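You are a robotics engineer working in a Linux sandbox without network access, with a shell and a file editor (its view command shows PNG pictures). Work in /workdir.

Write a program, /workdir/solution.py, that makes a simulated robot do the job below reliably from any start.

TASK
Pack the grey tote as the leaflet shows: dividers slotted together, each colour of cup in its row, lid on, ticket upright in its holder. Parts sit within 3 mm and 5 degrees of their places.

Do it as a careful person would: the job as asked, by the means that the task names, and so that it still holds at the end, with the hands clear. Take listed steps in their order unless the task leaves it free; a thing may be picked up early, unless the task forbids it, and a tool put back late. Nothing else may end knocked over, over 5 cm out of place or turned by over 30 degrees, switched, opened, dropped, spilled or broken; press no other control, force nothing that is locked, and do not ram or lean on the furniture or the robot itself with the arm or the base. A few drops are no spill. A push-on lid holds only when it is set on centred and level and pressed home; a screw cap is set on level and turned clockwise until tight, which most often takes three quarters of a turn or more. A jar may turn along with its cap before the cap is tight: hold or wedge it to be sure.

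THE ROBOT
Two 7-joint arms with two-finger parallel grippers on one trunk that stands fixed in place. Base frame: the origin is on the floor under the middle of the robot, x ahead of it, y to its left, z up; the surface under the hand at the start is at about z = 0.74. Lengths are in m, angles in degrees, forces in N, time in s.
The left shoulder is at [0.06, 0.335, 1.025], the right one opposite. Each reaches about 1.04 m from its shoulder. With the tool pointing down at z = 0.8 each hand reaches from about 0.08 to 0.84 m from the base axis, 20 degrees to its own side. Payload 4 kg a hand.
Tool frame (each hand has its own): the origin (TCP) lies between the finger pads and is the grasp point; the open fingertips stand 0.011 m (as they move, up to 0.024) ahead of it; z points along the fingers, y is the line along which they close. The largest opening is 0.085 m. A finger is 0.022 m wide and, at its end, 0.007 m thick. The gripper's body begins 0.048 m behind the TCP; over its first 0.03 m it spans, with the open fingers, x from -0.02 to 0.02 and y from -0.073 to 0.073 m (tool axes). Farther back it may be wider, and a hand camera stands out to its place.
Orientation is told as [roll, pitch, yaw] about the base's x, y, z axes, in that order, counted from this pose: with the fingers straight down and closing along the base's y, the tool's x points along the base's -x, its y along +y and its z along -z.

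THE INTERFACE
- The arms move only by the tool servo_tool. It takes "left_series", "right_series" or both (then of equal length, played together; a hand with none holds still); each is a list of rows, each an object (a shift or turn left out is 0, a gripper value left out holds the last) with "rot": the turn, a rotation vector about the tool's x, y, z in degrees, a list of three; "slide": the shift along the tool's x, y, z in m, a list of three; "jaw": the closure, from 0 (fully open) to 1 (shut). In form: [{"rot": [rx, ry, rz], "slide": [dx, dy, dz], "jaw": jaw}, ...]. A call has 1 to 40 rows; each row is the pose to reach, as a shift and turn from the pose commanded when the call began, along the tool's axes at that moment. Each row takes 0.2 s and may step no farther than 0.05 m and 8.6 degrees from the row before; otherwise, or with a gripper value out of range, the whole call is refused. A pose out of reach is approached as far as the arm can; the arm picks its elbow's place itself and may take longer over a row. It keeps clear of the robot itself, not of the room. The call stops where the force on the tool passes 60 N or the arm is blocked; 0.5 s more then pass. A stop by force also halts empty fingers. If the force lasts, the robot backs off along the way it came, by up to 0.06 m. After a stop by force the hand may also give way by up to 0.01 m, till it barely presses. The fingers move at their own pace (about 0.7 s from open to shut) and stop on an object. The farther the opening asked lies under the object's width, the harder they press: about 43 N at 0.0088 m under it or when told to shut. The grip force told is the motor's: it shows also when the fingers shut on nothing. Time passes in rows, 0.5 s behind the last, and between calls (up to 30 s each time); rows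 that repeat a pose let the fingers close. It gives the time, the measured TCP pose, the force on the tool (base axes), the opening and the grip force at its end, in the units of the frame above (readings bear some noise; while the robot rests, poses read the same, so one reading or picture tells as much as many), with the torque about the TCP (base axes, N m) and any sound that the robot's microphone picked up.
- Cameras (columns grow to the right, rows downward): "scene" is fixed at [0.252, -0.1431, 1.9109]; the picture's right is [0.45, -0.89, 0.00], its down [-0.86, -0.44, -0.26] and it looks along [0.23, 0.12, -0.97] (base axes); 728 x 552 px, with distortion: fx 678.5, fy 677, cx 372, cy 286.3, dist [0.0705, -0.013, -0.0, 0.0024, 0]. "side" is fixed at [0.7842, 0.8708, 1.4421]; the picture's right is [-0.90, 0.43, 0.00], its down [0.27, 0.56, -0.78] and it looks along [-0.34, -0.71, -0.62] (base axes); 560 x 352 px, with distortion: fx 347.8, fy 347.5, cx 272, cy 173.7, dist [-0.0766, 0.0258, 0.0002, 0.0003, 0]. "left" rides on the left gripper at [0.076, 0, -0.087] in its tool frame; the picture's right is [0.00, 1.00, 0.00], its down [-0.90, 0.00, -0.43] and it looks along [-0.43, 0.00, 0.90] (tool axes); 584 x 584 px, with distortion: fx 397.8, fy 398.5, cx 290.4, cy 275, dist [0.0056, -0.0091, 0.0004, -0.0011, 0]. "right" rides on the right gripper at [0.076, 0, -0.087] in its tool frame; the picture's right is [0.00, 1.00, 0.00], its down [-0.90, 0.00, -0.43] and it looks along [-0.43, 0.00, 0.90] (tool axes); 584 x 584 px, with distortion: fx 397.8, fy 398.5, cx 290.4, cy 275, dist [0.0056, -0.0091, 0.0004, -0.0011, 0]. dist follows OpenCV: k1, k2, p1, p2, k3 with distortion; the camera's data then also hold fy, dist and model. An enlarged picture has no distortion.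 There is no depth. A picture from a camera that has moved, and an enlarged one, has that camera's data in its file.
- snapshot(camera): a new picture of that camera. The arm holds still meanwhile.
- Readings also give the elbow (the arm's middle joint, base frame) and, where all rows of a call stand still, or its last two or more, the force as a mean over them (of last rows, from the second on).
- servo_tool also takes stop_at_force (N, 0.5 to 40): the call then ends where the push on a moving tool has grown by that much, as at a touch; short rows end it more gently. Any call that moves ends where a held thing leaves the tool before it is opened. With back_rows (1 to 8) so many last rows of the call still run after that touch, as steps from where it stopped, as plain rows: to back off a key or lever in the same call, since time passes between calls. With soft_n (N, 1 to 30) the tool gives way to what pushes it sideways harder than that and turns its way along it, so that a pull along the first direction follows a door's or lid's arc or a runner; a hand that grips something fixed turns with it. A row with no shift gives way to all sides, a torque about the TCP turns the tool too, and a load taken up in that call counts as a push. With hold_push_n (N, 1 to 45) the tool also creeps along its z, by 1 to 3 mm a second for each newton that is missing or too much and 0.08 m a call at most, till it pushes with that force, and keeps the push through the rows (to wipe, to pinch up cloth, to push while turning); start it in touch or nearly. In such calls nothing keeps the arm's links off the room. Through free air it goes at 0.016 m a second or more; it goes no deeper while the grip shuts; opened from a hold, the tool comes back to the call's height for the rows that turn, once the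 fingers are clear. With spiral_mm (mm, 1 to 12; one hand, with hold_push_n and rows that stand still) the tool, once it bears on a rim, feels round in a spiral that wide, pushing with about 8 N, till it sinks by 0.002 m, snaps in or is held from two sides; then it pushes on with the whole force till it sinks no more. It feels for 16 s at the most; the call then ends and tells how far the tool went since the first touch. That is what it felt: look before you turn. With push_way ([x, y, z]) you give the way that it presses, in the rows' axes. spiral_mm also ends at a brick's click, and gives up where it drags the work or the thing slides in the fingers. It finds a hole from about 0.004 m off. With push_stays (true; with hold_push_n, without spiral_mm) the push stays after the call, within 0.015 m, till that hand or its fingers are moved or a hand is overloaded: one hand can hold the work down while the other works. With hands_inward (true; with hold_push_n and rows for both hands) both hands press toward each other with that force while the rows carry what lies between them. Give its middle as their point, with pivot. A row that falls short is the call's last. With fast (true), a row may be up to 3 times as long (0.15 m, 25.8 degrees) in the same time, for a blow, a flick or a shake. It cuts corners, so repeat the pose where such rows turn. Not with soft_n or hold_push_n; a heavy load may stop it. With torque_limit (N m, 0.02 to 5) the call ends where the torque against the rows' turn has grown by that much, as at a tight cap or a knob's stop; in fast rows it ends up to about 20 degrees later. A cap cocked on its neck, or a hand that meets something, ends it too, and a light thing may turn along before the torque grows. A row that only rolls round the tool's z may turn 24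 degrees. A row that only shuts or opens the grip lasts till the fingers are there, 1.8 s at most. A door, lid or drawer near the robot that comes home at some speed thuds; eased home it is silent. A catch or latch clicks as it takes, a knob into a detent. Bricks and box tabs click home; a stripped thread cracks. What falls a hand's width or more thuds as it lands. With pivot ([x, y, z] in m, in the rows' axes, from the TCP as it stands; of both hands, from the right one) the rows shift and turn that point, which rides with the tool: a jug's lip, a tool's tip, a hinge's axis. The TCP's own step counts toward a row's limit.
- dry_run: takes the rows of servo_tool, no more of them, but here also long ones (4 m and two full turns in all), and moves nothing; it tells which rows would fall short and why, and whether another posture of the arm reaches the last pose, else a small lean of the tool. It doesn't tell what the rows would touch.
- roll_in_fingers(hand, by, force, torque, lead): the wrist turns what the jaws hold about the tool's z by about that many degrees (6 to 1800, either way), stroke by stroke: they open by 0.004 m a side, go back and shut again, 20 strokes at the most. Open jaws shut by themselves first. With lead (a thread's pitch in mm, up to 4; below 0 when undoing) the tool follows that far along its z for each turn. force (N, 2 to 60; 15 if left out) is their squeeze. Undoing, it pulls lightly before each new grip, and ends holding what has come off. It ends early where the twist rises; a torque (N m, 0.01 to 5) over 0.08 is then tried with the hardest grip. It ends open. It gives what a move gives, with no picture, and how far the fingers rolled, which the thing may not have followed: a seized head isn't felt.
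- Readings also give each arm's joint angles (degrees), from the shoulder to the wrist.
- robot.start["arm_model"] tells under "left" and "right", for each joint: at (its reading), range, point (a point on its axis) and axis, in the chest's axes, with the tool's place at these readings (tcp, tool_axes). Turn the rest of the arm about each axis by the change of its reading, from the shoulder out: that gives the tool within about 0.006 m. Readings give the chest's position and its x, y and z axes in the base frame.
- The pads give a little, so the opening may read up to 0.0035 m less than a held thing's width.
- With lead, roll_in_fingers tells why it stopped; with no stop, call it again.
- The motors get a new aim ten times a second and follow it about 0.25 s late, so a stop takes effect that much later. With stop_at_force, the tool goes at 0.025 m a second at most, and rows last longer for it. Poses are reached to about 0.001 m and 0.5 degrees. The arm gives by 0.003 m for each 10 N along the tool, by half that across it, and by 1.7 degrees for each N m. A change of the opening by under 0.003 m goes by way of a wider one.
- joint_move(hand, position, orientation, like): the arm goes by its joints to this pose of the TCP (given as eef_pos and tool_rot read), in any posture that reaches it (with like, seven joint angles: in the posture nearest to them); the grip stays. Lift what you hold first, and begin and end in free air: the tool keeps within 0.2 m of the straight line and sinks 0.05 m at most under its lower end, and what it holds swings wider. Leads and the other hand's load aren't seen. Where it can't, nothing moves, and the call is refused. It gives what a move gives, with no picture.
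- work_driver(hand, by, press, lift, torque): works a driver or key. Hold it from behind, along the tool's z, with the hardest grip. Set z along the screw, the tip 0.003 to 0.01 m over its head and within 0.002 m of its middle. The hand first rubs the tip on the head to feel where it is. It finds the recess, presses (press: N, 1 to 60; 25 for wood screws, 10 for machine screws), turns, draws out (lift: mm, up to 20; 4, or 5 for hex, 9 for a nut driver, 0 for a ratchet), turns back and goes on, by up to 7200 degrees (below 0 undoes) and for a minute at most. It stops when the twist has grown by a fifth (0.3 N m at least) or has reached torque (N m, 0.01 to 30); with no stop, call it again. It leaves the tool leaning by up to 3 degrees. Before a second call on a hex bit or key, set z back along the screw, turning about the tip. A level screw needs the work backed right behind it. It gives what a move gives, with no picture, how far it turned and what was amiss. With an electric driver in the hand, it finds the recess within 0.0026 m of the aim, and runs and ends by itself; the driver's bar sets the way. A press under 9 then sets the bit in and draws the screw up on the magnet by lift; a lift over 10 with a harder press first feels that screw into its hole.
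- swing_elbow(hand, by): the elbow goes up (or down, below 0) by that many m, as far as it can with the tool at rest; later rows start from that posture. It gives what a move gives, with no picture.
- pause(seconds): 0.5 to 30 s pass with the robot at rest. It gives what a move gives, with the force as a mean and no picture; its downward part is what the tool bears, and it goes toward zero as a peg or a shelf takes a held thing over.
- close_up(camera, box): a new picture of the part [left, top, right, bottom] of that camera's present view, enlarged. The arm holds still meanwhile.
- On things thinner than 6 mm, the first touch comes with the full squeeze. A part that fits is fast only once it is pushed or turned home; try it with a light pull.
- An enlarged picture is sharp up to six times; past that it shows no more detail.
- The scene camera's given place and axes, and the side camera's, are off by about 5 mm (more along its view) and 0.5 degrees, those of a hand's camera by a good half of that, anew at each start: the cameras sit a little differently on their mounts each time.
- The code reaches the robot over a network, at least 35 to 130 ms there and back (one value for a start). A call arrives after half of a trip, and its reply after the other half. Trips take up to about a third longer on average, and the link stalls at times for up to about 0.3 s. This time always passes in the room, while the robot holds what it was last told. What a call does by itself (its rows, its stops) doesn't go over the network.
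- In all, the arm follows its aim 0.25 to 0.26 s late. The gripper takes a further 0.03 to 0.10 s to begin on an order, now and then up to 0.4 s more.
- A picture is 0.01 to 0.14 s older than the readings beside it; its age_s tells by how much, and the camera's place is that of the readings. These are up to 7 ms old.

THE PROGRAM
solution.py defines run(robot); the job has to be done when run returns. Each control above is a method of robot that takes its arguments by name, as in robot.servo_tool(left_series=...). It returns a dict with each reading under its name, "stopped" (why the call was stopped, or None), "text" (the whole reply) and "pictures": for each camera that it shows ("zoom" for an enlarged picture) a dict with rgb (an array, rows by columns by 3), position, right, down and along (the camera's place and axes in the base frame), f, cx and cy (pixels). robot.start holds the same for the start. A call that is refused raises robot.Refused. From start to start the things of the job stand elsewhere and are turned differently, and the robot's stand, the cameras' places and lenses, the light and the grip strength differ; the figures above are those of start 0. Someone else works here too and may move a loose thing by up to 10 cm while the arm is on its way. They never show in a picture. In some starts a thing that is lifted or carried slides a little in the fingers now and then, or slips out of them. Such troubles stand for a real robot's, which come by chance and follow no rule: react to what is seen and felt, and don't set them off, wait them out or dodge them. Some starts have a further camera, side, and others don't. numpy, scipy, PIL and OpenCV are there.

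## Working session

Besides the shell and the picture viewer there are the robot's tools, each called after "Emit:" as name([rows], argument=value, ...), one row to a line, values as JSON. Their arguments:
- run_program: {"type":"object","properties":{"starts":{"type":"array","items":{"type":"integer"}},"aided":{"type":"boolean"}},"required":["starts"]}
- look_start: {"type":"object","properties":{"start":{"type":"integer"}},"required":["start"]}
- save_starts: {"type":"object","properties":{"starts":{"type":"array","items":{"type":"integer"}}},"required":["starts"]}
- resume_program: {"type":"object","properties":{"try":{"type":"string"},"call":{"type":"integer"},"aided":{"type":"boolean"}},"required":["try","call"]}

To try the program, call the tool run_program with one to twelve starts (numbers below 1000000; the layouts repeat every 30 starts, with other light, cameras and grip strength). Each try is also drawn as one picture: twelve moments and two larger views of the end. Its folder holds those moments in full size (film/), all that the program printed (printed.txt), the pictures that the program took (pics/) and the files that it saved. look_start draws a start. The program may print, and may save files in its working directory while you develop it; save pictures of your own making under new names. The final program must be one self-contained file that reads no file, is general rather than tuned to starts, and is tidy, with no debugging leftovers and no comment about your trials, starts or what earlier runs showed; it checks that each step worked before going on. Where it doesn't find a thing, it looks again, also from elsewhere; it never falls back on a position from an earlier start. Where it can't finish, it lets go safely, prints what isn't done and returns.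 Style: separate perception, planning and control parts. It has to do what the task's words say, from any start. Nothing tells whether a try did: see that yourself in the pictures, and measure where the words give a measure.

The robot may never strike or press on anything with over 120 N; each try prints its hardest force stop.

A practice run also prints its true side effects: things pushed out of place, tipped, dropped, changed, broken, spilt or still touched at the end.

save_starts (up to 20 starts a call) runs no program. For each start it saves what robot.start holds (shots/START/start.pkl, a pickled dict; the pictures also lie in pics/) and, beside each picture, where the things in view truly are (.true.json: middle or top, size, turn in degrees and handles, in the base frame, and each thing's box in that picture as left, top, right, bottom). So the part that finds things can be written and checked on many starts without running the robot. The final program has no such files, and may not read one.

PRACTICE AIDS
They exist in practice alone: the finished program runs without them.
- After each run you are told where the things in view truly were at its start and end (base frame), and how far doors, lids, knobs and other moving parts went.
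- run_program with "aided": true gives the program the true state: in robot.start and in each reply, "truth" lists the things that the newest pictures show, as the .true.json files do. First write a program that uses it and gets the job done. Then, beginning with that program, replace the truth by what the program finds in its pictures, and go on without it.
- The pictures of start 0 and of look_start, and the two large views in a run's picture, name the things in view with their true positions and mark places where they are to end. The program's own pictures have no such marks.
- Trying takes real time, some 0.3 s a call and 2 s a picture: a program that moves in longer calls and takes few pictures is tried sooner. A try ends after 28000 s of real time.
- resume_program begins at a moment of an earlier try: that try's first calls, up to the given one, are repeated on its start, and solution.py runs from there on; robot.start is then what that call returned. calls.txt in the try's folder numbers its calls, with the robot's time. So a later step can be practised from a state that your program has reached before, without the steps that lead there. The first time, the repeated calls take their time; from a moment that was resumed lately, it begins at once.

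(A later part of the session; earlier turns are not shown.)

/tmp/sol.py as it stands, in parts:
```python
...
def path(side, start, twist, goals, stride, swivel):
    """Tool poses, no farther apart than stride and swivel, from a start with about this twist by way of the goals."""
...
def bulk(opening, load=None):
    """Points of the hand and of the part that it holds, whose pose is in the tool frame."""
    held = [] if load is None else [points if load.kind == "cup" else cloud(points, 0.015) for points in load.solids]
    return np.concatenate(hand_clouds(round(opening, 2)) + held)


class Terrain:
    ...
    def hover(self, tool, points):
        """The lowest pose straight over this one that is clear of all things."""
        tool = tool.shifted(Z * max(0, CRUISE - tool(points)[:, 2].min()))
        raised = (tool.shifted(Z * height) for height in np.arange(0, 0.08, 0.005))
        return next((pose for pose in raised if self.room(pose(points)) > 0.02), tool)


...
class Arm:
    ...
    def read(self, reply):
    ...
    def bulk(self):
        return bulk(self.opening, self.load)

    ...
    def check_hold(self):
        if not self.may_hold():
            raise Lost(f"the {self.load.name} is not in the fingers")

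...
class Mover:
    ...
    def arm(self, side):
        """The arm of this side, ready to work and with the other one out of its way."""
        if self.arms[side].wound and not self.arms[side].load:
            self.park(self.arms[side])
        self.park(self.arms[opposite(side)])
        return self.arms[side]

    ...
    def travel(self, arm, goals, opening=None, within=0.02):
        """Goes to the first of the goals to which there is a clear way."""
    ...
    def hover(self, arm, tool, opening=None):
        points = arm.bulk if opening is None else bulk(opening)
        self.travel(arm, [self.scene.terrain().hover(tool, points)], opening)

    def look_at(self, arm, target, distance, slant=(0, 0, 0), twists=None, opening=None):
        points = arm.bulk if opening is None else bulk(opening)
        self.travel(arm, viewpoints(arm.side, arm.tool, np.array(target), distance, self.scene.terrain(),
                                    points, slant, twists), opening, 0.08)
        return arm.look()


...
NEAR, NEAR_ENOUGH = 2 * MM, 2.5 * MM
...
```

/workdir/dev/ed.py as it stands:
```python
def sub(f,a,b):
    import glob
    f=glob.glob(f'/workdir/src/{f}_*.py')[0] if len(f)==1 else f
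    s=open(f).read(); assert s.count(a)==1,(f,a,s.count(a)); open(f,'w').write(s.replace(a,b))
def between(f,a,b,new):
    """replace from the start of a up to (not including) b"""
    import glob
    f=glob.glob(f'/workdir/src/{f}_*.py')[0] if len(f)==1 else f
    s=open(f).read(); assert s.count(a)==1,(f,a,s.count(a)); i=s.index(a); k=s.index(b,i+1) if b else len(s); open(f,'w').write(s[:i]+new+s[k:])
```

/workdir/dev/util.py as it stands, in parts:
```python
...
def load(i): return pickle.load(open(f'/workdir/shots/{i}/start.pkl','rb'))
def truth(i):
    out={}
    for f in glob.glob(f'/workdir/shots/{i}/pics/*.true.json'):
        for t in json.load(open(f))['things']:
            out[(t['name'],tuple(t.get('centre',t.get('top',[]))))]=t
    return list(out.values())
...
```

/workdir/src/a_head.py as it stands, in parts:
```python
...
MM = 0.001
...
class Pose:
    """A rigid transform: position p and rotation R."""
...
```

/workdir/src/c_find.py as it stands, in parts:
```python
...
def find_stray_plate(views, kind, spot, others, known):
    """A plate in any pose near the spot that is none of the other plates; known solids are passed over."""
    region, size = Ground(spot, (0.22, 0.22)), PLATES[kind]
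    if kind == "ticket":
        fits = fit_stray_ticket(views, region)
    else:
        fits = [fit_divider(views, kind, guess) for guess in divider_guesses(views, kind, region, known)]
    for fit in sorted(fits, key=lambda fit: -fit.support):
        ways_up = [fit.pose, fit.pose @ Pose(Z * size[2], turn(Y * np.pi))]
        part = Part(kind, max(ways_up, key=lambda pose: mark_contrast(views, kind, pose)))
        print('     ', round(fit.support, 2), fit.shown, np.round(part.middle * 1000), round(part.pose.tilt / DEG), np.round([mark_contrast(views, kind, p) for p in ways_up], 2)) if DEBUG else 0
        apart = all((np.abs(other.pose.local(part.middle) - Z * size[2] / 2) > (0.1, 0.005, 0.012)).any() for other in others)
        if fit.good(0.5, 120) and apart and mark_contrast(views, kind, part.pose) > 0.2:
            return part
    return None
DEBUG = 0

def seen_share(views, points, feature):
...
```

```bash
cd /workdir && cat src/g_control.py
```

```text
# ================================================================== control


class Setback(Exception):
    """A step went wrong; the scene has to be looked at again before going on."""


class Lost(Setback):
    """What the hand held has left it."""


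def jaw_for(opening):
    """The closure that gives this opening."""
    return float(np.interp(opening / MM, (0, 13, 16.7, 25.5, 34.4, 55.5, 59.5, 85), (1, 0.845, 0.8, 0.7, 0.6, 0.35, 0.3, 0)))


class Arm:
    """One arm: its readings, its moves and its camera.

    Rows count from the commanded pose, which is not told; aim estimates it. Each
    move ends with an error of its own, so aim takes over only a share of that.
    """

    def __init__(self, robot, side):
        self.robot, self.side, self.mount = robot, side, Mount()
        self.load, self.grip = None, None
        self.read(robot.start)
        self.aim = self.tool

    def read(self, reply):
        def value(name):
            return reply[f"{self.side}_{name}"]

        axes = Rotation.from_euler("xyz", value("tool_rot"), degrees=True).as_matrix()
        self.tool = Pose(value("eef_pos"), axes @ DOWN)
        self.opening, self.force = value("width"), np.array(value("wrist_force"))
        self.elbow, self.joints = np.array(value("elbow")), np.array(value("joint angles")) * DEG
        roll = self.joints[6]
        self.twist = bearing(self.side, self.tool) + np.pi + (-roll if self.side == "left" else roll)

    @property
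    def sag(self):
        """How far the elbow has swung away from straight up, about the line from shoulder to wrist."""
        way = unit(wrist(self.tool) - SHOULDERS[self.side])
        return angle_between(np.cross(way, self.elbow - SHOULDERS[self.side]), np.cross(way, Z))

    @property
    def wound(self):
        """Whether the arm is twisted in itself, which brings its joints to their stops early."""
        return np.abs(self.joints[[0, 2, 4]]).max() > 95 * DEG

    @property
    def bulk(self):
        return bulk(self.opening, self.load)

    def order(self, control, **arguments):
        try:
            reply = control(**arguments)
        except self.robot.Refused as refusal:
            raise Setback(f"the {self.side} arm refused: {refusal}") from None
        self.read(reply)
        return reply

    def send(self, rows, **options):
        """Plays rows; tells why they were stopped, if they were."""
        reply = self.order(self.robot.servo_tool, **{f"{self.side}_series": rows}, **options)
        if reply["stopped"] or "hold_push_n" in options:
            self.aim = self.tool
        if self.load and "left the tool" in (reply["stopped"] or ""):
            raise (Setback if self.holds() else Lost)(f"the {self.load.name} slipped in the fingers")
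        return reply["stopped"]

    def follow(self, goals, stride, swivel, opening=None, **options):
        poses = list(path(self.side, self.aim, self.twist, goals, stride, swivel))
        for first in range(0, len(poses), 16):
            if len(poses) > 9 and not options and self.sag > 20 * DEG:
                self.raise_elbow()
            steps = [self.aim.step_to(pose) for pose in poses[first:first + 16]]
            rows = [{"slide": step[:3].tolist(), "rot": (step[3:] / DEG).tolist()} for step in steps]
            if opening is not None:
                rows[0]["jaw"] = jaw_for(opening)
            stopped = self.send(rows, **options)
            if stopped:
                return stopped
            self.aim = self.aim @ Pose.of(steps[-1])
        error = self.aim.step_to(self.tool)
        self.aim = self.aim @ Pose.of(error * (1 if norm(error[:3]) > 0.012 else 0.4 if len(poses) == 1 else 0.15))
        return None

    def move(self, *goals, stride=0.035, opening=None, within=0.02):
        """Moves through free air by way of these poses."""
        stopped = self.follow(goals, stride, 7 * DEG, opening)
        if not stopped and norm(self.tool.p - goals[-1].p) > 0.012:
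            self.raise_elbow()
            stopped = self.follow(goals[-1:], 0.01, 3 * DEG)
        if stopped or norm(self.tool.p - goals[-1].p) > within:
            raise Setback(f"the {self.side} arm did not get there: {stopped or 'it fell short'}")

    def feel(self, goal, force, stride=0.005):
        """Moves slowly to the goal; tells whether it met this force on the way."""
        return bool(self.follow([goal], stride, 3 * DEG, stop_at_force=force))

    def settle(self, goal, within=0.6 * MM):
        """Corrects what is left of the last move's error."""
        for _ in range(6):
            error = self.tool.step_to(goal)
            if norm(error[:3] @ self.tool.R[:2].T) < within and norm(error[:3]) < 2 * within \
                    and norm(error[3:]) < 0.3 * DEG:
                break
            self.move(goal, stride=0.005)

    def lower(self, goal, clearance, force):
        """Comes straight down on the goal, slowly over the last stretch; gives the height that is left."""
        above = goal.shifted(Z * clearance)
        self.move(above, stride=0.012)
        self.settle(above, MM)
        self.feel(goal, force, 0.02)
        return self.tool.p[2] - goal.p[2]

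    def thread(self, goal, way, span, within):
        """Feels for a narrow opening just under the load, up to span mm either way; tells whether it sank in."""
        height = self.tool.p[2] + 2 * MM
        for offset in [0] + sorted(range(-span, span + 1), key=abs):
            aim = goal.shifted(way * offset * MM)
            self.settle(Pose((*aim.p[:2], height), aim.R), 0.5 * MM)
            if not self.feel(aim.shifted(Z * (height - aim.p[2] - 8 * MM)), 3.5, 2 * MM):
                self.feel(aim, 5, 3 * MM)
            if self.tool.p[2] - goal.p[2] < within:
                return True
            height = self.tool.p[2] + 3 * MM
        return False

    def press(self, force, rows=6):
        """Presses straight down, then eases off; gives the height reached."""
        down = -Z @ self.tool.R
        self.send([{"slide": [0, 0, 0]}] * rows, hold_push_n=force, push_way=down.tolist())
        reached = self.tool.p[2]
        self.send([{"slide": (-down * force * 0.5 * MM).tolist()}])
        return reached

    def set_fingers(self, opening):
        self.send([{"jaw": jaw_for(opening)}])

    def holds(self):
        return self.grip is not None and self.grip.reads[0] < self.opening < self.grip.reads[1]

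    def may_hold(self):
        """Fingers that are spread within a cup can give way, so their opening does not prove that it is gone."""
        return self.load is not None and (self.holds() or self.grip.sunk > 0)

    def check_hold(self):
        if not self.may_hold():
            raise Lost(f"the {self.load.name} is not in the fingers")

    def raise_elbow(self):
        self.order(self.robot.swing_elbow, hand=self.side, by=0.15)

    def unwind(self):
        angles = Rotation.from_matrix(self.tool.R @ DOWN).as_euler("xyz", degrees=True)
        self.order(self.robot.joint_move, hand=self.side, position=self.tool.p.tolist(), orientation=angles.tolist(),
                   like=[0, 5, 0, 110, 0, 65, 0])
        self.aim = self.tool

    def look(self):
        picture = self.robot.snapshot(camera=self.side)["pictures"][self.side]
        return View(picture, self.mount, self.opening, self.grip.sunk if self.load else 0.0)


class Mover:
    """Takes the arms about the scene, clear of what stands in it."""

    def __init__(self, robot, scene):
        self.scene = scene
        self.arms = {side: Arm(robot, side) for side in SHOULDERS}

    def arm(self, side):
        """The arm of this side, ready to work and with the other one out of its way."""
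        if self.arms[side].wound and not self.arms[side].load:
            self.park(self.arms[side])
        self.park(self.arms[opposite(side)])
        return self.arms[side]

    def arm_at(self, spot):
        """The arm whose hand is nearest to this spot, with the other one out of its way."""
        return self.arm(min(self.arms, key=lambda side: norm((self.arms[side].tool.p - spot)[:2])))

    def park(self, arm):
        if norm(arm.tool.p - PARKS[arm.side].p) > 0.03:
            self.travel(arm, [PARKS[arm.side]])
            if arm.wound and not arm.load:
                arm.unwind()

    def lift(self, arm, spare=0.0):
        """Raises the hand until it and its load are clear of all things, with this height to spare."""
        clear = self.scene.terrain().hover(arm.tool, arm.bulk).shifted(Z * spare)
        if clear.p[2] > arm.tool.p[2] + 8 * MM:
            arm.move(clear, stride=0.012)

    def travel(self, arm, goals, opening=None, within=0.02):
        """Goes to the first of the goals to which there is a clear way."""
        terrain = self.scene.terrain()
        points = arm.bulk if opening is None else np.concatenate([arm.bulk, bulk(opening)])
        if not terrain.room(arm.tool(points)):
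            arm.move(terrain.hover(arm.tool, points), stride=0.012)
        for goal in itertools.islice(goals, 4):
            way = route(arm.side, arm.tool, arm.twist, goal, terrain, points)
            if way:
                return arm.move(*way, opening=opening, within=within)
        raise Setback(f"the {arm.side} arm has no clear way")

    def hover(self, arm, tool, opening=None):
        points = arm.bulk if opening is None else bulk(opening)
        self.travel(arm, [self.scene.terrain().hover(tool, points)], opening)

    def look_at(self, arm, target, distance, slant=(0, 0, 0), twists=None, opening=None):
        points = arm.bulk if opening is None else bulk(opening)
        self.travel(arm, viewpoints(arm.side, arm.tool, np.array(target), distance, self.scene.terrain(),
                                    points, slant, twists), opening, 0.08)
        return arm.look()
```

```bash
cd /workdir && cat src/j_job.py
```

```text
# ================================================================== the job

# How far from its place a part may be seen to sit: at first, and when it has been put in anew.
NEAR, NEAR_ENOUGH = 2 * MM, 2.5 * MM

# ------------------------------------------------------------- looking about


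def towards(side, pose, axis):
    """That one of the two directions along an axis of the pose which is nearer to the arm's shoulder."""
    way = unit(pose.R @ axis * (1, 1, 0))
    return way if way @ (SHOULDERS[side] - pose.p) > 0 else -way


def broadside(pose):
    """The twists at which the pose's x axis lies across the picture."""
    return [pose.yaw + np.pi / 2, pose.yaw - np.pi / 2]


class Scout:
    """Keeps the scene up to date by looking."""

    SWEEP = {"left": ((0.78, 0.4), (0.5, 0.52), (0.45, 0.33), (0.58, 0.1)),
             "right": ((0.5, -0.42), (0.82, -0.44), (0.82, -0.12), (0.5, -0.1))}
    SLANTS = ((-0.1, 0, 0), (-0.3, 0.3, 0), (-0.25, -0.3, 0))

    def __init__(self, mover):
        self.mover, self.scene = mover, mover.scene
        self.sweeps = itertools.count()

    def sweep(self):
        """Pictures of the whole table, each time from somewhat elsewhere."""
        slant, views = self.SLANTS[next(self.sweeps) % len(self.SLANTS)], []
        for side, spots in self.SWEEP.items():
            arm = self.mover.arm(side)
            views += [self.mover.look_at(arm, (*spot, TABLE), 0.48, slant, opening=0.085) for spot in spots]
        return views

    def orbit(self, side):
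        """Pictures of the tote from all round, with the hand turned all ways."""
        arm, tote = self.mover.arm(side), self.scene.tote
        ahead, aside = heading(tote.p - SHOULDERS[side]), tote.R[:, 1]
        return [self.mover.look_at(arm, tote(Z * TOTE[2]), distance, aside * slant, [ahead + roll * DEG])
                for roll, distance, slant in ((270, 0.26, 0), (225, 0.33, 0.6), (180, 0.24, 0), (180, 0.42, 0),
                                              (135, 0.33, -0.6), (90, 0.26, 0))]

    def get_bearings(self):
        """Finds the tote, learns from it how the cameras sit, and then finds the parts."""
        scene, views = self.scene, self.sweep()
        lid = find_lid(views)
        scene.tote, scene.loose = find_tote(views, Ground(cell=3 * MM), lid), [lid] if lid else []
        scene.leaflet = scene.leaflet or find_leaflet([view.without(*scene.large_things()) for view in views])
        if scene.tote is None or scene.leaflet is None:
            raise Setback("the tote or the leaflet is not in sight")
        close = self.orbit("right") + self.orbit("left")
        mounts = [arm.mount for arm in self.mover.arms.values()]
        fit = fit_edges(views + close, tote_edges, scene.tote, slack(6, 6, 0.3, 0.05, 0.05, 2), 16, mounts)
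        for mount in mounts:
            mount.known = fit.good(0.75)
            mount.error = mount.error if mount.known else Pose()
        if not fit.good(0.75):
            raise Setback("the pictures of the tote disagree")
        scene.tote = Pose.flat(*fit.pose.p[:2], TABLE, fit.pose.yaw)
        self.find_holder(views + close)
        self.take_stock(views)

    def find_holder(self, views):
        """Turns the tote's frame so that the ticket holder is on its -y wall."""
        turns = [self.scene.tote, self.scene.tote @ HALF_TURN]
        if not any((holder_darkness(views, tote) or 1) < 0.65 for tote in turns):
            for tote in turns:
                side = "left" if tote.R[1, 1] < 0 else "right"
                views.append(self.mover.look_at(self.mover.arm(side), tote(TICKET_PLACE.p), 0.25, -0.5 * tote.R[:, 1]))
        self.scene.tote = min(turns, key=lambda tote: holder_darkness(views, tote) or 0.85)

    def take_stock(self, views):
        """Lists anew the parts that are not packed yet."""
        scene, ground = self.scene, Ground()
        dividers = [part for part in find_standing_dividers(views, ground) if not self.within_tote(part)]
        scene.loose = dividers + [part for part in (find_standing_ticket(views, ground), find_lid(views)) if part]
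        cups = find_cups(views, ground, scene.large_things())
        scene.loose += [cup for cup in cups if not self.within_tote(cup)]
        scene.border = min([scene.border] + [cup.middle[1] - 0.02 for cup in cups])
        scene.cloth = find_cloth(views)
        things = [part.middle[None] for part in scene.loose if part.upright] + [scene.leaflet(LEAFLET_WEDGE[:2])]
        scene.flats = find_flats(views, np.concatenate(things + [scene.tote(corners(*block(TOTE)))]))

    def within_tote(self, part):
        return (np.abs(self.scene.tote.local(part.middle)[:2]) < TOTE[:2] / 2 + 0.01).all()

    def look_again(self):
        views = self.sweep()
        self.follow_tote(self.mover.arm("right"), views[-1])
        self.take_stock(views)

    def parts(self, name):
        """The loose parts of this name; looks for them if none is known."""
        if not self.scene.parts(name):
            self.look_again()
        if not self.scene.parts(name):
            raise Setback(f"no {name} is in sight")
        return self.scene.parts(name)

    def follow_tote(self, arm, view):
        """Measures the tote in this view, or else from higher up; tells whether the view sufficed."""
        scene = self.scene
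        tote = track_tote([view], scene.tote, scene.covered)
        if tote is not None:
            scene.move_tote(tote)
            return True
        self.look_at_tote(arm)
        return False

    def look_at_tote(self, arm, distance=0.36, twists=None):
        scene = self.scene
        views = [self.mover.look_at(arm, scene.tote(Z * TOTE[2]), distance, twists=twists)]
        ground = Ground(scene.tote.p, (0.3, 0.3), 3 * MM)
        found = find_tote(views, ground, None, scene.tote.yaw + np.arange(-45, 46, 2.5) * DEG)
        tote = found and track_tote(views, found, scene.covered)
        if tote is None:
            raise Setback("the tote is not in sight")
        scene.move_tote(tote)

    def close_views(self, arm, part):
        """Views from which a loose part can be measured well."""
        if part.kind == "cup":
            return [] if part.upright else [self.mover.look_at(arm, part.middle, 0.22)]
        across = towards(arm.side, part.pose, Y)
        slants = {"ticket": (0.5, -0.4), "lid": (0.5, -0.1)}.get(part.kind, (0,))
        return [self.mover.look_at(arm, part.middle, 0.22 if part.kind == "ticket" else 0.3, across * slant,
                                   broadside(part.pose)) for slant in slants]

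    def measure(self, part, views):
        """Updates the part's pose from close views; gives the shift from its old pose."""
        pose = remeasure(part, views)
        if pose is None:
            self.scene.remove(part)
            self.look_again()
            raise Setback(f"the {part.name} is no longer where it was")
        shift, part.pose = pose @ part.pose.inverse(), pose
        return shift

    def inspect(self, part):
        """Measures a packed part against the tote; forgets it if it is not in its place."""
        arm = self.mover.arm_at(self.scene.tote.p)
        if part.kind in DIVIDERS:
            slant = 0.9 * towards(arm.side, part.pose, Y)
            views = [self.mover.look_at(arm, part.middle, 0.3, slant, broadside(part.pose))]
        elif part.kind != "cup":
            views = self.close_views(arm, part)
        elif norm((arm.tool.p - part.middle)[:2]) < 0.015:
            views = [arm.look()]
        else:
            views = [self.mover.look_at(arm, part.middle, 0.22)]
        if part.kind != "lid":
            self.follow_tote(arm, views[-1])
        pose = find_packed(part, views, self.scene.tote @ part.place)
        if pose is None:
            self.scene.remove(part)
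            self.look_again()
            raise Setback(f"the {part.name} is not in its place")
        if part.kind == "lid" and pose.p[2] - TABLE - LID_PLACE.p[2] < NEAR:
            self.scene.move_tote(Pose.flat(*pose.p[:2], TABLE, pose.yaw))
        part.pose = pose

    def survey_cups(self):
        """Measures all packed cups from high over the tote; gives those that it cannot make out."""
        scene, arm = self.scene, self.mover.arm_at(self.scene.tote.p)
        views = [self.mover.look_at(arm, scene.tote((x, 0, TOTE[2])), 0.27, twists=broadside(scene.tote))
                 for x in (-0.04, 0.04)]
        self.follow_tote(arm, views[-1])
        scene.move_tote(track_tote(views, scene.tote, False) or scene.tote)
        unseen = []
        for cup in [part for part in scene.packed if part.kind == "cup"]:
            pose = find_packed(cup, views, scene.tote @ cup.place)
            cup.pose = pose or cup.pose
            unseen += [] if pose else [cup]
        return unseen


# ------------------------------------------------------------------- packing


class Packer:
    """Does the job's steps; each one checks its own outcome."""

    def __init__(self, robot):
        self.scene = Scene()
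        self.mover = Mover(robot, self.scene)
        self.scout = Scout(self.mover)
        self.errand, self.bound_for, self.failed = None, None, []

    def steps(self):
        yield "the first look round", self.begin
        yield "bringing the tote within reach", self.draw_tote_near
        for kind, place in DIVIDER_PLACES:
            yield f"a {kind}", functools.partial(self.pack, kind, place, self.slot_divider)
        for colour, place in CUP_PLACES:
            yield f"a {colour} cup", functools.partial(self.pack, f"{colour} cup", place, self.stand_cup)
        yield "the check of the cups", self.check_cups
        yield "the lid", functools.partial(self.pack, "lid", LID_PLACE, self.put_lid_on)
        yield "the ticket", functools.partial(self.pack, "ticket", TICKET_PLACE, self.slide_ticket_in)

    def begin(self):
        for arm in self.mover.arms.values():
            self.mover.park(arm)
            arm.raise_elbow()
        self.scout.get_bearings()

    def draw_tote_near(self):
        """Slides the empty tote a little by one of its walls, if a place in it is hard to reach."""
        haul = None if self.failed else plan_haul(self.scene)
        if haul:
            self.errand, arm = haul, self.mover.arm(haul.side)
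            self.scout.look_at_tote(arm)
            self.mover.hover(arm, self.scene.tote @ haul.grip.tool, haul.grip.free)
            self.grasp(arm, haul.grip, self.scene.tote, 0.02, "tote")
            arm.feel(arm.aim.shifted(haul.put.p - haul.taken.p), 15)
            self.free(arm)
            self.scout.look_at_tote(arm)

    def pack(self, name, place, put_in):
        """Sees to it that a part of this name sits in this place; one that sits badly is put in anew."""
        for within in (NEAR, NEAR, NEAR_ENOUGH):
            if self.sits(place, within):
                return
            self.fill(name, place, put_in)
        if not self.sits(place, NEAR_ENOUGH):
            raise Setback(f"the {name} does not come to sit in its place")

    def fill(self, name, place, put_in):
        transfer = self.choose(name, place)
        arm = self.take(transfer, place)
        put_in(arm, transfer.put)
        self.release(arm, place)

    def sits(self, place, within):
        part = self.scene.occupant(place)
        if part is None:
            return False
        self.scout.inspect(part)
        if part.kind in DIVIDERS and not self.scene.seated(part, within):
            self.tamp(part)
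        return self.scene.seated(part, within)

    def check_cups(self):
        unseen = self.scout.survey_cups()
        for colour, place in CUP_PLACES:
            cup = self.scene.occupant(place)
            if cup is None or cup in unseen or not self.scene.seated(cup, NEAR_ENOUGH):
                self.pack(f"{colour} cup", place, self.stand_cup)

    def choose(self, name, place):
        """Plans the transfer to a place, with put in the tote's frame; brings a cup within reach first."""
        for _ in range(5):
            occupant, goal = self.scene.occupant(place), self.scene.tote @ place
            parts = [occupant] if occupant else self.scout.parts(name)
            kind, standing = parts[0].kind, [part for part in parts if part.upright]
            transfer = standing and plan_transfer(self.scene, standing, GRIPS[kind], stances(kind, goal), self.failed)
            if transfer:
                return replace(transfer, put=self.scene.tote.inverse() @ transfer.put)
            transfer = kind == "cup" and plan_staging(self.scene, parts, goal, self.failed)
            if not transfer:
                break
            self.set_down(self.take(transfer), transfer.put)
        self.scout.look_again()
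        raise Setback(f"no arm can bring a {name} to its place")

    # ---- taking and leaving

    def take(self, transfer, place=None):
        """Measures a part from close by, grips it and lifts it clear."""
        self.errand, self.bound_for = transfer, place
        arm, part, grip = self.mover.arm(transfer.side), transfer.part, transfer.grip
        views = self.scout.close_views(arm, part)
        if views:
            transfer.taken = self.scout.measure(part, views) @ transfer.taken
        self.mover.hover(arm, transfer.taken @ grip.tool, grip.free)
        transfer.taken = self.scout.measure(part, views + [arm.look()]) @ transfer.taken
        lowest = (transfer.taken @ grip.tool)(bulk(grip.free))[:, 2].min()
        self.grasp(arm, grip, transfer.taken, np.concatenate(part.solids)[:, 2].max() + 6 * MM - lowest, part.name)
        self.scene.remove(part)
        arm.load = Part(part.kind, grip.tool.inverse(), part.colour)
        self.mover.lift(arm)
        arm.check_hold()
        return arm

    def grasp(self, arm, grip, pose, clearance, name):
        """Comes down on the thing at this pose and shuts the fingers on it."""
        goal = pose @ grip.tool
        if arm.lower(goal, clearance, 6) > 3 * MM:
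            raise Setback(f"the fingers met something on their way to the {name}")
        arm.settle(goal)
        arm.grip = grip
        arm.set_fingers(grip.hold)
        if not arm.holds():
            raise Setback(f"the fingers missed the {name}")

    def release(self, arm, place=None):
        """Lets go of the load and lifts the hand."""
        self.scene.add(replace(arm.load, pose=arm.tool @ arm.load.pose, place=place))
        arm.load = self.errand = None
        self.free(arm)

    def free(self, arm):
        grip, arm.grip = arm.grip, None
        if grip is not None:
            arm.set_fingers(grip.free)
        self.mover.lift(arm)

    def set_down(self, arm, pose, place=None):
        """Leaves the load at this pose; a plate has to find the gap between its pegs."""
        goal = (pose @ arm.grip.tool).shifted(-Z * 1.5 * MM)
        self.mover.hover(arm, goal)
        arm.check_hold()
        if arm.lower(goal, 0.028, 10 if arm.load.kind in DIVIDERS else 4) > 9 * MM and arm.load.kind in PLATES:
            arm.thread(goal, pose.R[:, 1], 4, 9 * MM)
        self.release(arm, place)

    def bring(self, arm, put):
        """Brings the load over its place in the tote, which is measured from there; gives the last view."""
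        for _ in range(3):
            self.mover.hover(arm, self.scene.tote @ put @ arm.grip.tool)
            arm.check_hold()
            view = arm.look()
            if self.scout.follow_tote(arm, view.without(arm.tool(arm.load.solids[0]))):
                return view
        raise Setback("the tote does not stay in place")

    # ---- putting each kind of part in

    def slot_divider(self, arm, put):
        self.bring(arm, put)
        goal = (self.scene.tote @ put @ arm.grip.tool).shifted(-Z * 2 * MM)
        if arm.lower(goal, TOTE[2] + 8 * MM, 15) > 14 * MM:
            raise Setback(f"the {arm.load.name} does not go in")
        arm.press(15)

    def tamp(self, divider):
        """Presses a divider home with the shut fingertips, and takes its height from them."""
        transfer = plan_transfer(self.scene, [divider], TAMPERS, stances(divider.kind, divider.pose), ())
        if transfer:
            arm, home = self.mover.arm(transfer.side), self.scene.tote @ divider.place
            goal = Pose.flat(*home.p, transfer.taken.yaw) @ transfer.grip.tool
            self.mover.hover(arm, goal, 0.0)
            arm.lower(goal.shifted(-Z * 2 * MM), 0.035, 8)
            divider.pose = home.shifted(Z * (arm.press(20, 12) - goal.p[2]))
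            self.mover.lift(arm)

    def stand_cup(self, arm, put):
        view = self.bring(arm, put)
        expected = arm.tool @ arm.load.pose
        seen = held_cup(view, expected)
        foot = arm.tool.R.T @ (seen(Z * 0.01) - expected(Z * 0.01))
        goal = (self.scene.tote @ put @ arm.grip.tool @ Pose(-foot)).shifted(Z * MM)
        if arm.lower(goal, TOTE[2] + 3 * MM, 4) > 8 * MM:
            raise Setback(f"the {arm.load.name} does not go in")
        arm.settle(Pose((*goal.p[:2], arm.tool.p[2]), goal.R))

    def put_lid_on(self, arm, put):
        """The lid blinds its hand's camera; if it has been on before, the other hand looks for the tote."""
        if self.errand.part.place:
            self.scout.look_at_tote(self.mover.arm(opposite(arm.side)))
            self.mover.arm(arm.side)
        goal = self.scene.tote @ put @ arm.grip.tool
        self.mover.hover(arm, goal)
        arm.check_hold()
        arm.lower(goal.shifted(-Z * 3 * MM), 0.02, 15)
        arm.press(25)

    def slide_ticket_in(self, arm, put):
        """Takes the ticket down past the lid's edge at a distance, and then along the tote's wall."""
        self.scout.look_at_tote(arm, 0.3, [lean_and_twist(arm.side, self.scene.tote @ put @ arm.grip.tool)[1]])
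        tote, upright = self.scene.tote, Pose.flat(*put.p, put.yaw)
        goal = (tote @ upright @ arm.grip.tool).shifted(tote.R @ (0, -0.4 * MM, -MM))
        rim = HOLDER_HIGH[2] - put.p[2] + MM
        beside = goal.shifted(tote.R @ (0, -3 * MM, rim + MM))
        self.mover.hover(arm, beside)
        arm.check_hold()
        if arm.lower(beside.shifted(Z * 0.012), 0.028, 3.5) < 0.008:
            arm.feel(beside, 3.5, 3 * MM)
            if arm.thread(goal, tote.R[:, 0], 5, rim - 8 * MM):
                arm.feel(tote @ put @ arm.grip.tool, 4, 3 * MM)
                return
        raise Setback("the ticket does not go in")

    # ---- after a setback

    def regroup(self, trouble):
        """Empties the hands: what they still hold, maybe askew by now, goes back to where it came from."""
        errand, self.errand = self.errand, None
        if errand and not isinstance(trouble, Lost):
            self.failed.append(errand)
        for arm in self.mover.arms.values():
            if arm.may_hold() and not isinstance(trouble, Lost):
                self.mover.lift(arm, spare=0.04)
                self.set_down(arm, errand.taken, errand.part.place)
            elif arm.load:
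                self.write_off(arm, errand)
            self.free(arm)

    def write_off(self, arm, errand):
        """Notes where a lost part has most likely come down."""
        spot, arm.load = (arm.tool @ arm.load.pose).p, None
        self.free(arm)
        if norm((spot - errand.taken.p)[:2]) < 0.03:
            self.scene.add(errand.part)
        elif self.bound_for and norm((spot - self.scene.tote(self.bound_for.p))[:2]) < 0.02:
            self.scene.add(replace(errand.part, pose=self.scene.tote @ self.bound_for, place=self.bound_for))
        else:
            self.scout.look_again()

    def attempt(self, name, step):
        """Tries a step until it works or has failed too often; tells whether it worked."""
        self.failed = []
        for _ in range(6):
            try:
                step()
                return True
            except Setback as trouble:
                print(f"{name}: {trouble}")
                self.recover(trouble)
        return False

    def recover(self, trouble):
        try:
            self.regroup(trouble)
        except Setback as more:
            print(f"while recovering: {more}")
            for arm in self.mover.arms.values():
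                if arm.may_hold():
                    arm.feel(Pose((*arm.tool.p[:2], TABLE), arm.tool.R), 3)
                arm.load = None
                self.free(arm)

    def withdraw(self):
        for arm in self.mover.arms.values():
            try:
                self.mover.park(arm)
            except Setback as trouble:
                print(f"parking: {trouble}")


def run(robot):
    packer = Packer(robot)
    steps = list(packer.steps())
    while steps and packer.attempt(*steps[0]):
        steps.pop(0)
    packer.withdraw()
    print("Not done: " + ", ".join(name for name, _ in steps) if steps else "The tote is packed.")
```

```bash
cd /workdir && cat dev/x_debug.py dev/ed.py dev/build.sh dev/sum.sh dev/t_stray.py dev/x_drops.py; sed -n 1,80p dev/t.py
```

```text
# ---- development only
import pickle, time, traceback
_log = open('log.txt', 'w'); _data = []; _n = [0]; _t0 = time.time(); _job = [None]
np.set_printoptions(precision=1, suppress=True, linewidth=200)
def log(*a): print(f'[{_n[0]}]', *a, file=_log, flush=True)
def _fmt(p): return f'{p.p*1000} yaw {p.yaw/DEG:.1f} tilt {p.tilt/DEG:.1f}'
_K = np.array([1e3, 1e3, 1e3, 57.3, 57.3, 57.3])
_fp = find_packed
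def find_packed(part, views, place):
    r = _fp(part, views, place); log('PACKED', part.name, r and place.step_to(r) * _K); return r
_hc = held_cup
def held_cup(view, expected):
    r = _hc(view, expected); log('HELD', None if r is expected else expected.step_to(r) * _K); return r
class _Robot:
    def __init__(s, r): s.r = r; s.start = r.start; s.Refused = r.Refused
    def __getattr__(s, name):
        f = getattr(s.r, name)
        def call(**k):
            d = f(**k); _n[0] += 1
            if name != 'snapshot':
                side = k.get('hand') or ('left' if 'left_series' in k else 'right'); rows = k.get(side + '_series', [])
                w = np.array(d[side + '_eef_pos']) - WRIST * (Rotation.from_euler('xyz', d[side + '_tool_rot'], degrees=True).as_matrix() @ DOWN)[:, 2] - SHOULDERS[side]
                e = np.array(d[side + '_elbow']) - SHOULDERS[side]; u = unit(w); dev = angle_between(e - u * (e @ u), Z - u * u[2]) / DEG
                log('  ', name[:5], side[0], len(rows), {a: b for a, b in k.items() if a in ('stop_at_force', 'hold_push_n')} or '', np.array(d[side + '_eef_pos']) * 1000, f"w{d[side+'_width']*1000:.1f} el{dev:.0f} F", np.array(d[side + '_wrist_force']), 'J', [round(j) for j in d[side + '_joint angles']], f'L{norm(w)*1000:.0f}', 'STOP ' + d['stopped'][:75] if d['stopped'] else '', ' '.join('SOUND ' + l[:90] for l in d['text'].split('\n') if any(w in l.lower() for w in ('sound', 'click', 'thud', 'heard'))))
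            return d
        return call
_look = Arm.look
def _look2(s):
    v = _look(s); stack = [f.name for f in traceback.extract_stack()[:-1] if f.name not in ('run', '_run', '<module>', 'wrapped', '_run_code', '_run_module_as_main', 'run_path', '_run_module_code', 'look_at', 'attempt', 'main', 'serve') and 'solution' in f.filename][-4:]
    _data.append(dict(call=_n[0], side=s.side, p=s.tool.p, R=s.tool.R, opening=s.opening, mount=(s.mount.error.p, s.mount.error.R), known=s.mount.known, tag='/'.join(stack), sunk=s.grip.sunk if s.load else 0.0,
                      scene=_dump(_job[0].scene), load=s.load and (s.load.kind, s.load.pose.p, s.load.pose.R)))
    pickle.dump(_data, open('data.pkl', 'wb')); log('   look', len(_data) - 1, s.side[0], _data[-1]['tag']); return v
Arm.look = _look2
def _dump(sc):
    P = lambda p: p and (p.p, p.R)
    return dict(tote=P(sc.tote), leaflet=P(sc.leaflet), border=sc.border, loose=[(q.kind, P(q.pose), q.colour) for q in sc.loose], packed=[(q.kind, P(q.pose), q.colour, P(q.place)) for q in sc.packed])
def _wrap(cls, name, before=None, after=None):
    f = getattr(cls, name)
    def wrapped(*a, **k):
        if before: before(*a, **k)
        try: r = f(*a, **k)
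        except Setback as e:
            if not hasattr(e, 'seen'): e.seen = 1; log('SETBACK', name, e)
            raise
        if after: after(r, *a, **k)
        return r
    setattr(cls, name, wrapped)
_wrap(Packer, '__init__', after=lambda r, s, robot: _job.__setitem__(0, s))
_wrap(Packer, 'take', lambda s, t, *a: log('TAKE', t.part.name, _fmt(t.part.pose), t.side, f'cost {t.cost:.2f} free {t.grip.free} pitch {np.arctan2(-t.grip.tool.R[0,2],-t.grip.tool.R[2,2])/DEG:.0f}'))
_wrap(Scout, 'take_stock', after=lambda r, s, v: [log('STOCK', p.name, _fmt(p.pose)) for p in s.scene.loose] + [log('STOCK flats', len(s.scene.flats), 'cloth', len(s.scene.cloth), 'tote', _fmt(s.scene.tote))])
_wrap(Scout, 'measure', after=lambda r, s, p, v: log('MEASURE', p.name, _fmt(p.pose), 'shift', (p.pose.p - r.inverse()(p.pose.p)) * 1000))
_wrap(Scene, 'move_tote', lambda s, p: log('TOTE', _fmt(p)))
_wrap(Arm, 'lower', after=lambda r, *a: log(f'LOWER left {r*1000:.1f}'))
_wrap(Arm, 'thread', after=lambda r, s, g, *a: log(f'THREAD {r} left {(s.tool.p[2]-g.p[2])*1000:.1f}'))
_wrap(Arm, 'set_fingers', after=lambda r, s, o: s.grip and o == s.grip.hold and log(f'GRIP {s.opening*1000:.1f}'))
_wrap(Packer, 'attempt', lambda s, name, step: log('STEP', name, f't={time.time()-_t0:.0f} cpu={time.process_time():.0f}'))
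_wrap(Packer, 'regroup', lambda s, t: log('REGROUP', t))
_wrap(Packer, 'tamp', after=lambda r, s, d: log('TAMP', _fmt(d.pose)))
_wrap(Arm, 'press', after=lambda r, *a: log(f'PRESS {r*1000:.1f}'))
_run = run
def run(robot):
    try: _run(_Robot(robot))
    except Exception: traceback.print_exc(file=_log); _log.flush(); raise
    log('END', f't={time.time()-_t0:.0f} cpu={time.process_time():.0f}')
def sub(f,a,b):
    import glob
    f=glob.glob(f'/workdir/src/{f}_*.py')[0] if len(f)==1 else f
    s=open(f).read(); assert s.count(a)==1,(f,a,s.count(a)); open(f,'w').write(s.replace(a,b))
def between(f,a,b,new):
    """replace from the start of a up to (not including) b"""
    import glob
    f=glob.glob(f'/workdir/src/{f}_*.py')[0] if len(f)==1 else f
    s=open(f).read(); assert s.count(a)==1,(f,a,s.count(a)); i=s.index(a); k=s.index(b,i+1) if b else len(s); open(f,'w').write(s[:i]+new+s[k:])
#!/bin/bash
# usage: dev/build.sh [extra.py]  -> solution.py
cd /workdir; cat src/*.py "$@" > solution.py; python3 -m py_compile solution.py && rm -rf __pycache__ && wc -l solution.py
#!/bin/bash
# usage: dev/sum.sh run   -> short digest of each try
for d in /workdir/runs/$1_start*; do f=$d/log.txt
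echo "== $(basename $d) $(tail -1 $f | cut -c1-60) takes $(grep -c TAKE $f) sweeps $(( $(grep -c 'look.*sweep' $f) / 8 )) | $(tail -1 $d/printed.txt | cut -c1-70)"
grep "REGROUP\|SOUND\|THREAD\|Traceback\|Error" $f | sed 's/\].*SOUND/] SOUND/' | cut -c1-110 | head -${N:-8}
done
import sys; sys.path.insert(0,'/workdir/dev')
from t import *
ims=[]; sol.DEBUG=len(sys.argv)>1
for s in (140,141,147):
    R=replay('019',s); D=pickle.load(open(f'/workdir/runs/019_start{s}/drops.pkl','rb')); found=[]
    for k,d in enumerate(D):
        vs=[R[d['first']+j] for j in range(3)]; sc=vs[0].scene; t=time.time()
        others=[p for p in sc.loose+found if p.kind in DIVIDERS]
        known=[p.solids[0] for p in others]+[sc.tote(w[w[:,2]>0]) for w in TOTE_WALLS]
        p=find_stray_plate(vs,d['kind'],np.array(d['centre']),others,known)
        print(s,d['kind'],d['where'],np.round(np.array(d['centre'])*1000),d.get('tilt'),'->',p and (np.round(p.middle*1000,1),round(p.pose.tilt/DEG)),f'{time.time()-t:.0f}s')
        if p: found.append(p)
        v=vs[1]; c=v.project(np.array([d['centre']]))[0]; im=draw(v,[(p.pose,plate_edges(p.kind))] if p else [],False)
        if p:
            for u in v.project(p.pose(MARKS[p.kind][0])): cv2.circle(im,(int(u[0]+.5),int(u[1]+.5)),1,(0,255,0),-1)
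        ims.append(cv2.getRectSubPix(im,(380,170),(float(int(c[0]))+.5,float(int(c[1]))+.5)))
sheet(ims,4,1)

# ---- development only: drops plates and photographs them
def run(robot):
    rob = _Robot(robot); P = Packer(rob); P.begin(); sc = P.scene; rng = np.random.default_rng(int(robot.start['left_eef_pos'][0]*1e4)); out = []
    lid = sc.parts('lid')[0]; where = list(rng.permutation(['tote', 'lid', 'table', 'rim'])) 
    for k, kind in enumerate(['ticket', 'long divider', 'short divider', 'long divider', 'short divider', 'short divider']):
        try:
            parts = sc.parts(kind)
            t = min((plan_transfer(sc, [p], GRIPS[kind], [p.pose], ()) for p in parts), key=lambda t: t.cost + rng.random() if t else 99)
            arm = P.take(t); old = t.part.pose
            w = 'rack' if k in (1, 2) else where.pop() if k else rng.choice(['rack', 'lid', 'table', 'tote'])
            if w == 'rack': pose = Pose.flat(*(old.p + np.append(rng.normal(0, [0.006, 0.015]), 0)), old.yaw + rng.normal(0, 2) * DEG)
            else:
                c = {'tote': sc.tote.p, 'rim': sc.tote((0.05, 0.07, 0)), 'lid': lid.pose((0, 0.05, 0)), 'table': (sc.tote.p + old.p) / 2}[w]
                pose = Pose.flat(*c[:2], TABLE, old.yaw + rng.normal(0, 25) * DEG)
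            P.mover.hover(arm, pose @ arm.grip.tool); arm.load = None; arm.set_fingers(0.03); arm.grip = None
            v = P.mover.look_at(arm, (*pose.p[:2], TABLE + 0.02), 0.36, opening=0.085)
            T = rob.r.snapshot(camera=arm.side)['truth']; _data.append(dict(_data[-1], tag='extra'))
            cand = [q for q in T if kind.split()[0] in q['name'] and all(norm(np.array(q['centre']) - o['centre']) > 0.01 for o in out)
                    and all(norm(np.array(q['centre']) - p.middle) > 0.006 for p in sc.parts(kind))]
            q = min(cand, key=lambda q: norm(np.array(q['centre'][:2]) - pose.p[:2])) if cand else dict(centre=[*pose.p[:2], TABLE + 0.02], yaw=pose.yaw / DEG, name='?')
            log('DROP', kind, w, q); fl = Pose.flat(*q['centre'], q['yaw'] * DEG); first = len(_data)
            for s in (0, 0.55, -0.45):
                P.mover.look_at(arm, fl.p, 0.3, towards(arm.side, fl, Y) * s, broadside(fl))
            out.append(dict(q, kind=kind, where=w, wide=first - 2, first=first)); pickle.dump(out, open('drops.pkl', 'wb'))
        except Setback as e:
            log('SKIP', e); P.recover(e)
"""helpers for offline tests of the src parts"""
import sys, glob, json, os, re, time
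sys.path.insert(0,'/workdir/dev')
import numpy as np, cv2
from util import loadpic, truth, mont
src=''.join(open(f).read() for f in sorted(glob.glob('/workdir/src/*.py')))
open('/tmp/sol.py','w').write(src); sys.path.insert(0,'/tmp')
import importlib, sol
from sol import *
np.set_printoptions(precision=2,suppress=True,linewidth=160)
def mkview(png,mount=None,opening=0.085):
    v=View(loadpic(png),mount or Mount(),opening); v.name=png; return v
def draw(view,items=(),mask=True,scale=1):
    im=np.clip(view.rgb[:,:,::-1]*1.2,0,255).astype(np.uint8).copy()
    if mask: im[view.free<.5,2]=np.minimum(im[view.free<.5,2].astype(int)+50,255)
    im=cv2.resize(im,None,fx=scale,fy=scale,interpolation=cv2.INTER_CUBIC)
    for it in items:
        pose,model=it[:2]; col=it[2] if len(it)>2 else (0,0,255)
        for u,v in (place_edges(view,pose,model)[1]+.5)*scale-.5:
            if 0<=u<im.shape[1]-1 and 0<=v<im.shape[0]-1: im[int(round(v)),int(round(u))]=col
    return im
def survey(s,run='010'):
    d=f'/workdir/runs/{run}_start{s}/pics'; ml,mr=Mount(),Mount()
    return [mkview(f,ml) for f in sorted(glob.glob(d+'/*_left.png'))[1:3]]+[mkview(f,mr) for f in sorted(glob.glob(d+'/*_right.png'))[1:5]]
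def true_tote(s):
    t=[t for t in truth(s%30) if 'tote' in t['name']][0]
    return Pose.flat(*t['centre'][:2],0.74,t['yaw']*DEG)@Pose((0,.0035,0))
def show(p): return f"{np.round(p.p*1000,1)} yaw {p.yaw/DEG:.2f} tilt {p.tilt/DEG:.2f}"
import pickle
def runviews(run,s):
    d=f'/workdir/runs/{run}_start{s}'; data=pickle.load(open(d+'/data.pkl','rb')); fs=[f for f in sorted(glob.glob(d+'/pics/*.png')) if '/000_' not in f]
    ms={'left':Mount(),'right':Mount()}; out=[]
    for f,e in zip(fs,data):
        v=mkview(f,ms[e['side']],e['opening']); v.tag=e['tag']; v.side=e['side']; v.tool=Pose(e['p'],e['R']); v.exact=Pose(e['pos'],e['axes']); v.opening=e['opening']; out.append(v)
    return out,ms
def mstep(m): return np.round(Pose().step_to(m.error)*[1e3,1e3,1e3,57.3,57.3,57.3],2)
def P(t): return t and Pose(*t)
def replay(run,s=None):
    d=glob.glob(f'/workdir/runs/{run}_start{s if s is not None else "*"}')[0]; data=pickle.load(open(d+'/data.pkl','rb')); fs=[f for f in sorted(glob.glob(d+'/pics/*.png'),key=lambda f:int(os.path.basename(f).split('_')[0])) if '/000_' not in f]
    class L:
        def __len__(s): return len(data)
        def __getitem__(s,i):
            if isinstance(i,slice): return [s[k] for k in range(len(data))[i]]
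            e=data[i]; m=Mount(); m.error=Pose(*e['mount']); m.known=e['known']
            if not m.known:
                k=[q for q in data if q['side']==e['side'] and q['known']]
                if k: m.error=Pose(*k[0]['mount'])
            v=View(loadpic(fs[i]),m,e['opening'],e['sunk']); v.name=fs[i]; v.tag=e['tag']; v.side=e['side']; v.tool=Pose(e['p'],e['R']); v.opening=e['opening']; sc=e['scene']
            v.scene=Scene(P(sc['tote']),P(sc['leaflet']),[Part(k,P(p),c) for k,p,c in sc['loose']],[Part(k,P(p),c,P(q)) for k,p,c,q in sc['packed']],border=sc['border'])
            v.load=e['load'] and Part(e['load'][0],Pose(*e['load'][1:])); return v
    return L()
def sheet(ims,cols=4,scale=1,out='v/a.png'):
    ims=[cv2.resize(i,None,fx=scale,fy=scale,interpolation=cv2.INTER_AREA if scale<1 else cv2.INTER_CUBIC) for i in ims]; ims+=[0*ims[0]]*(-len(ims)%cols)
    cv2.imwrite('/workdir/'+out,np.vstack([np.hstack(ims[i:i+cols]) for i in range(0,len(ims),cols)]))
```

```bash
cd /workdir && python3 - <<'E'
import sys; sys.path.insert(0,'dev')
from ed import *
s=open('src/c_find.py').read()
s=''.join(l for l in s.splitlines(True) if 'if DEBUG else 0' not in l).replace('DEBUG = 0\n','\n')
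open('src/c_find.py','w').write(s)
between('g','    def hover(self, arm, tool, opening=None):','    def look_at(','''    def hover(self, arm, tool, opening=None, peek=0.0):
        """Goes over the pose; if it can, by peek along the tool's x from there."""
        terrain, points = self.scene.terrain(), arm.bulk if opening is None else bulk(opening)
        self.travel(arm, (terrain.hover(tool @ Pose(X * shift), points) for shift in (peek, 0)), opening)

''')
sub('j','''NEAR, NEAR_ENOUGH = 2 * MM, 2.5 * MM
''','''NEAR, NEAR_ENOUGH = 2 * MM, 2.5 * MM
# How far a hand has to stand off a part's middle for its camera to see the part's end.
PEEKS = {"long divider": 0.029}
''')
sub('j','self.mover.hover(arm, transfer.taken @ grip.tool, grip.free)','self.mover.hover(arm, transfer.taken @ grip.tool, grip.free, PEEKS.get(part.kind, 0))')
sub('j','self.mover.hover(arm, self.scene.tote @ put @ arm.grip.tool)\n            arm.check_hold()','self.mover.hover(arm, self.scene.tote @ put @ arm.grip.tool, peek=PEEKS.get(arm.load.kind, 0))\n            arm.check_hold()')
E
dev/build.sh dev/x_debug.py; python3 - <<'E'
import sys; sys.path.insert(0,'/workdir/dev')
from t import *
for s in range(30):
    T=truth(s); f=lambda n:[t for t in T if n in t['name']]
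    d=f('divider'); c=np.mean([t['centre'] for t in d],0)
    g=lambda t:f"({t['centre'][0]:.2f},{t['centre'][1]:5.2f}) {t['yaw']:4.0f}"
    print(s,'tote',g(f('tote')[0]),'| rack',np.round(c[:2],2),round(d[0]['yaw']),'| ticket',g(f('ticket')[0]),'| lid',g([t for t in f('lid')][0]))
E
```

```text
2223 solution.pyTraceback (most recent call last):
  File "<stdin>", line 7, in <module>
IndexError: list index out of range
```

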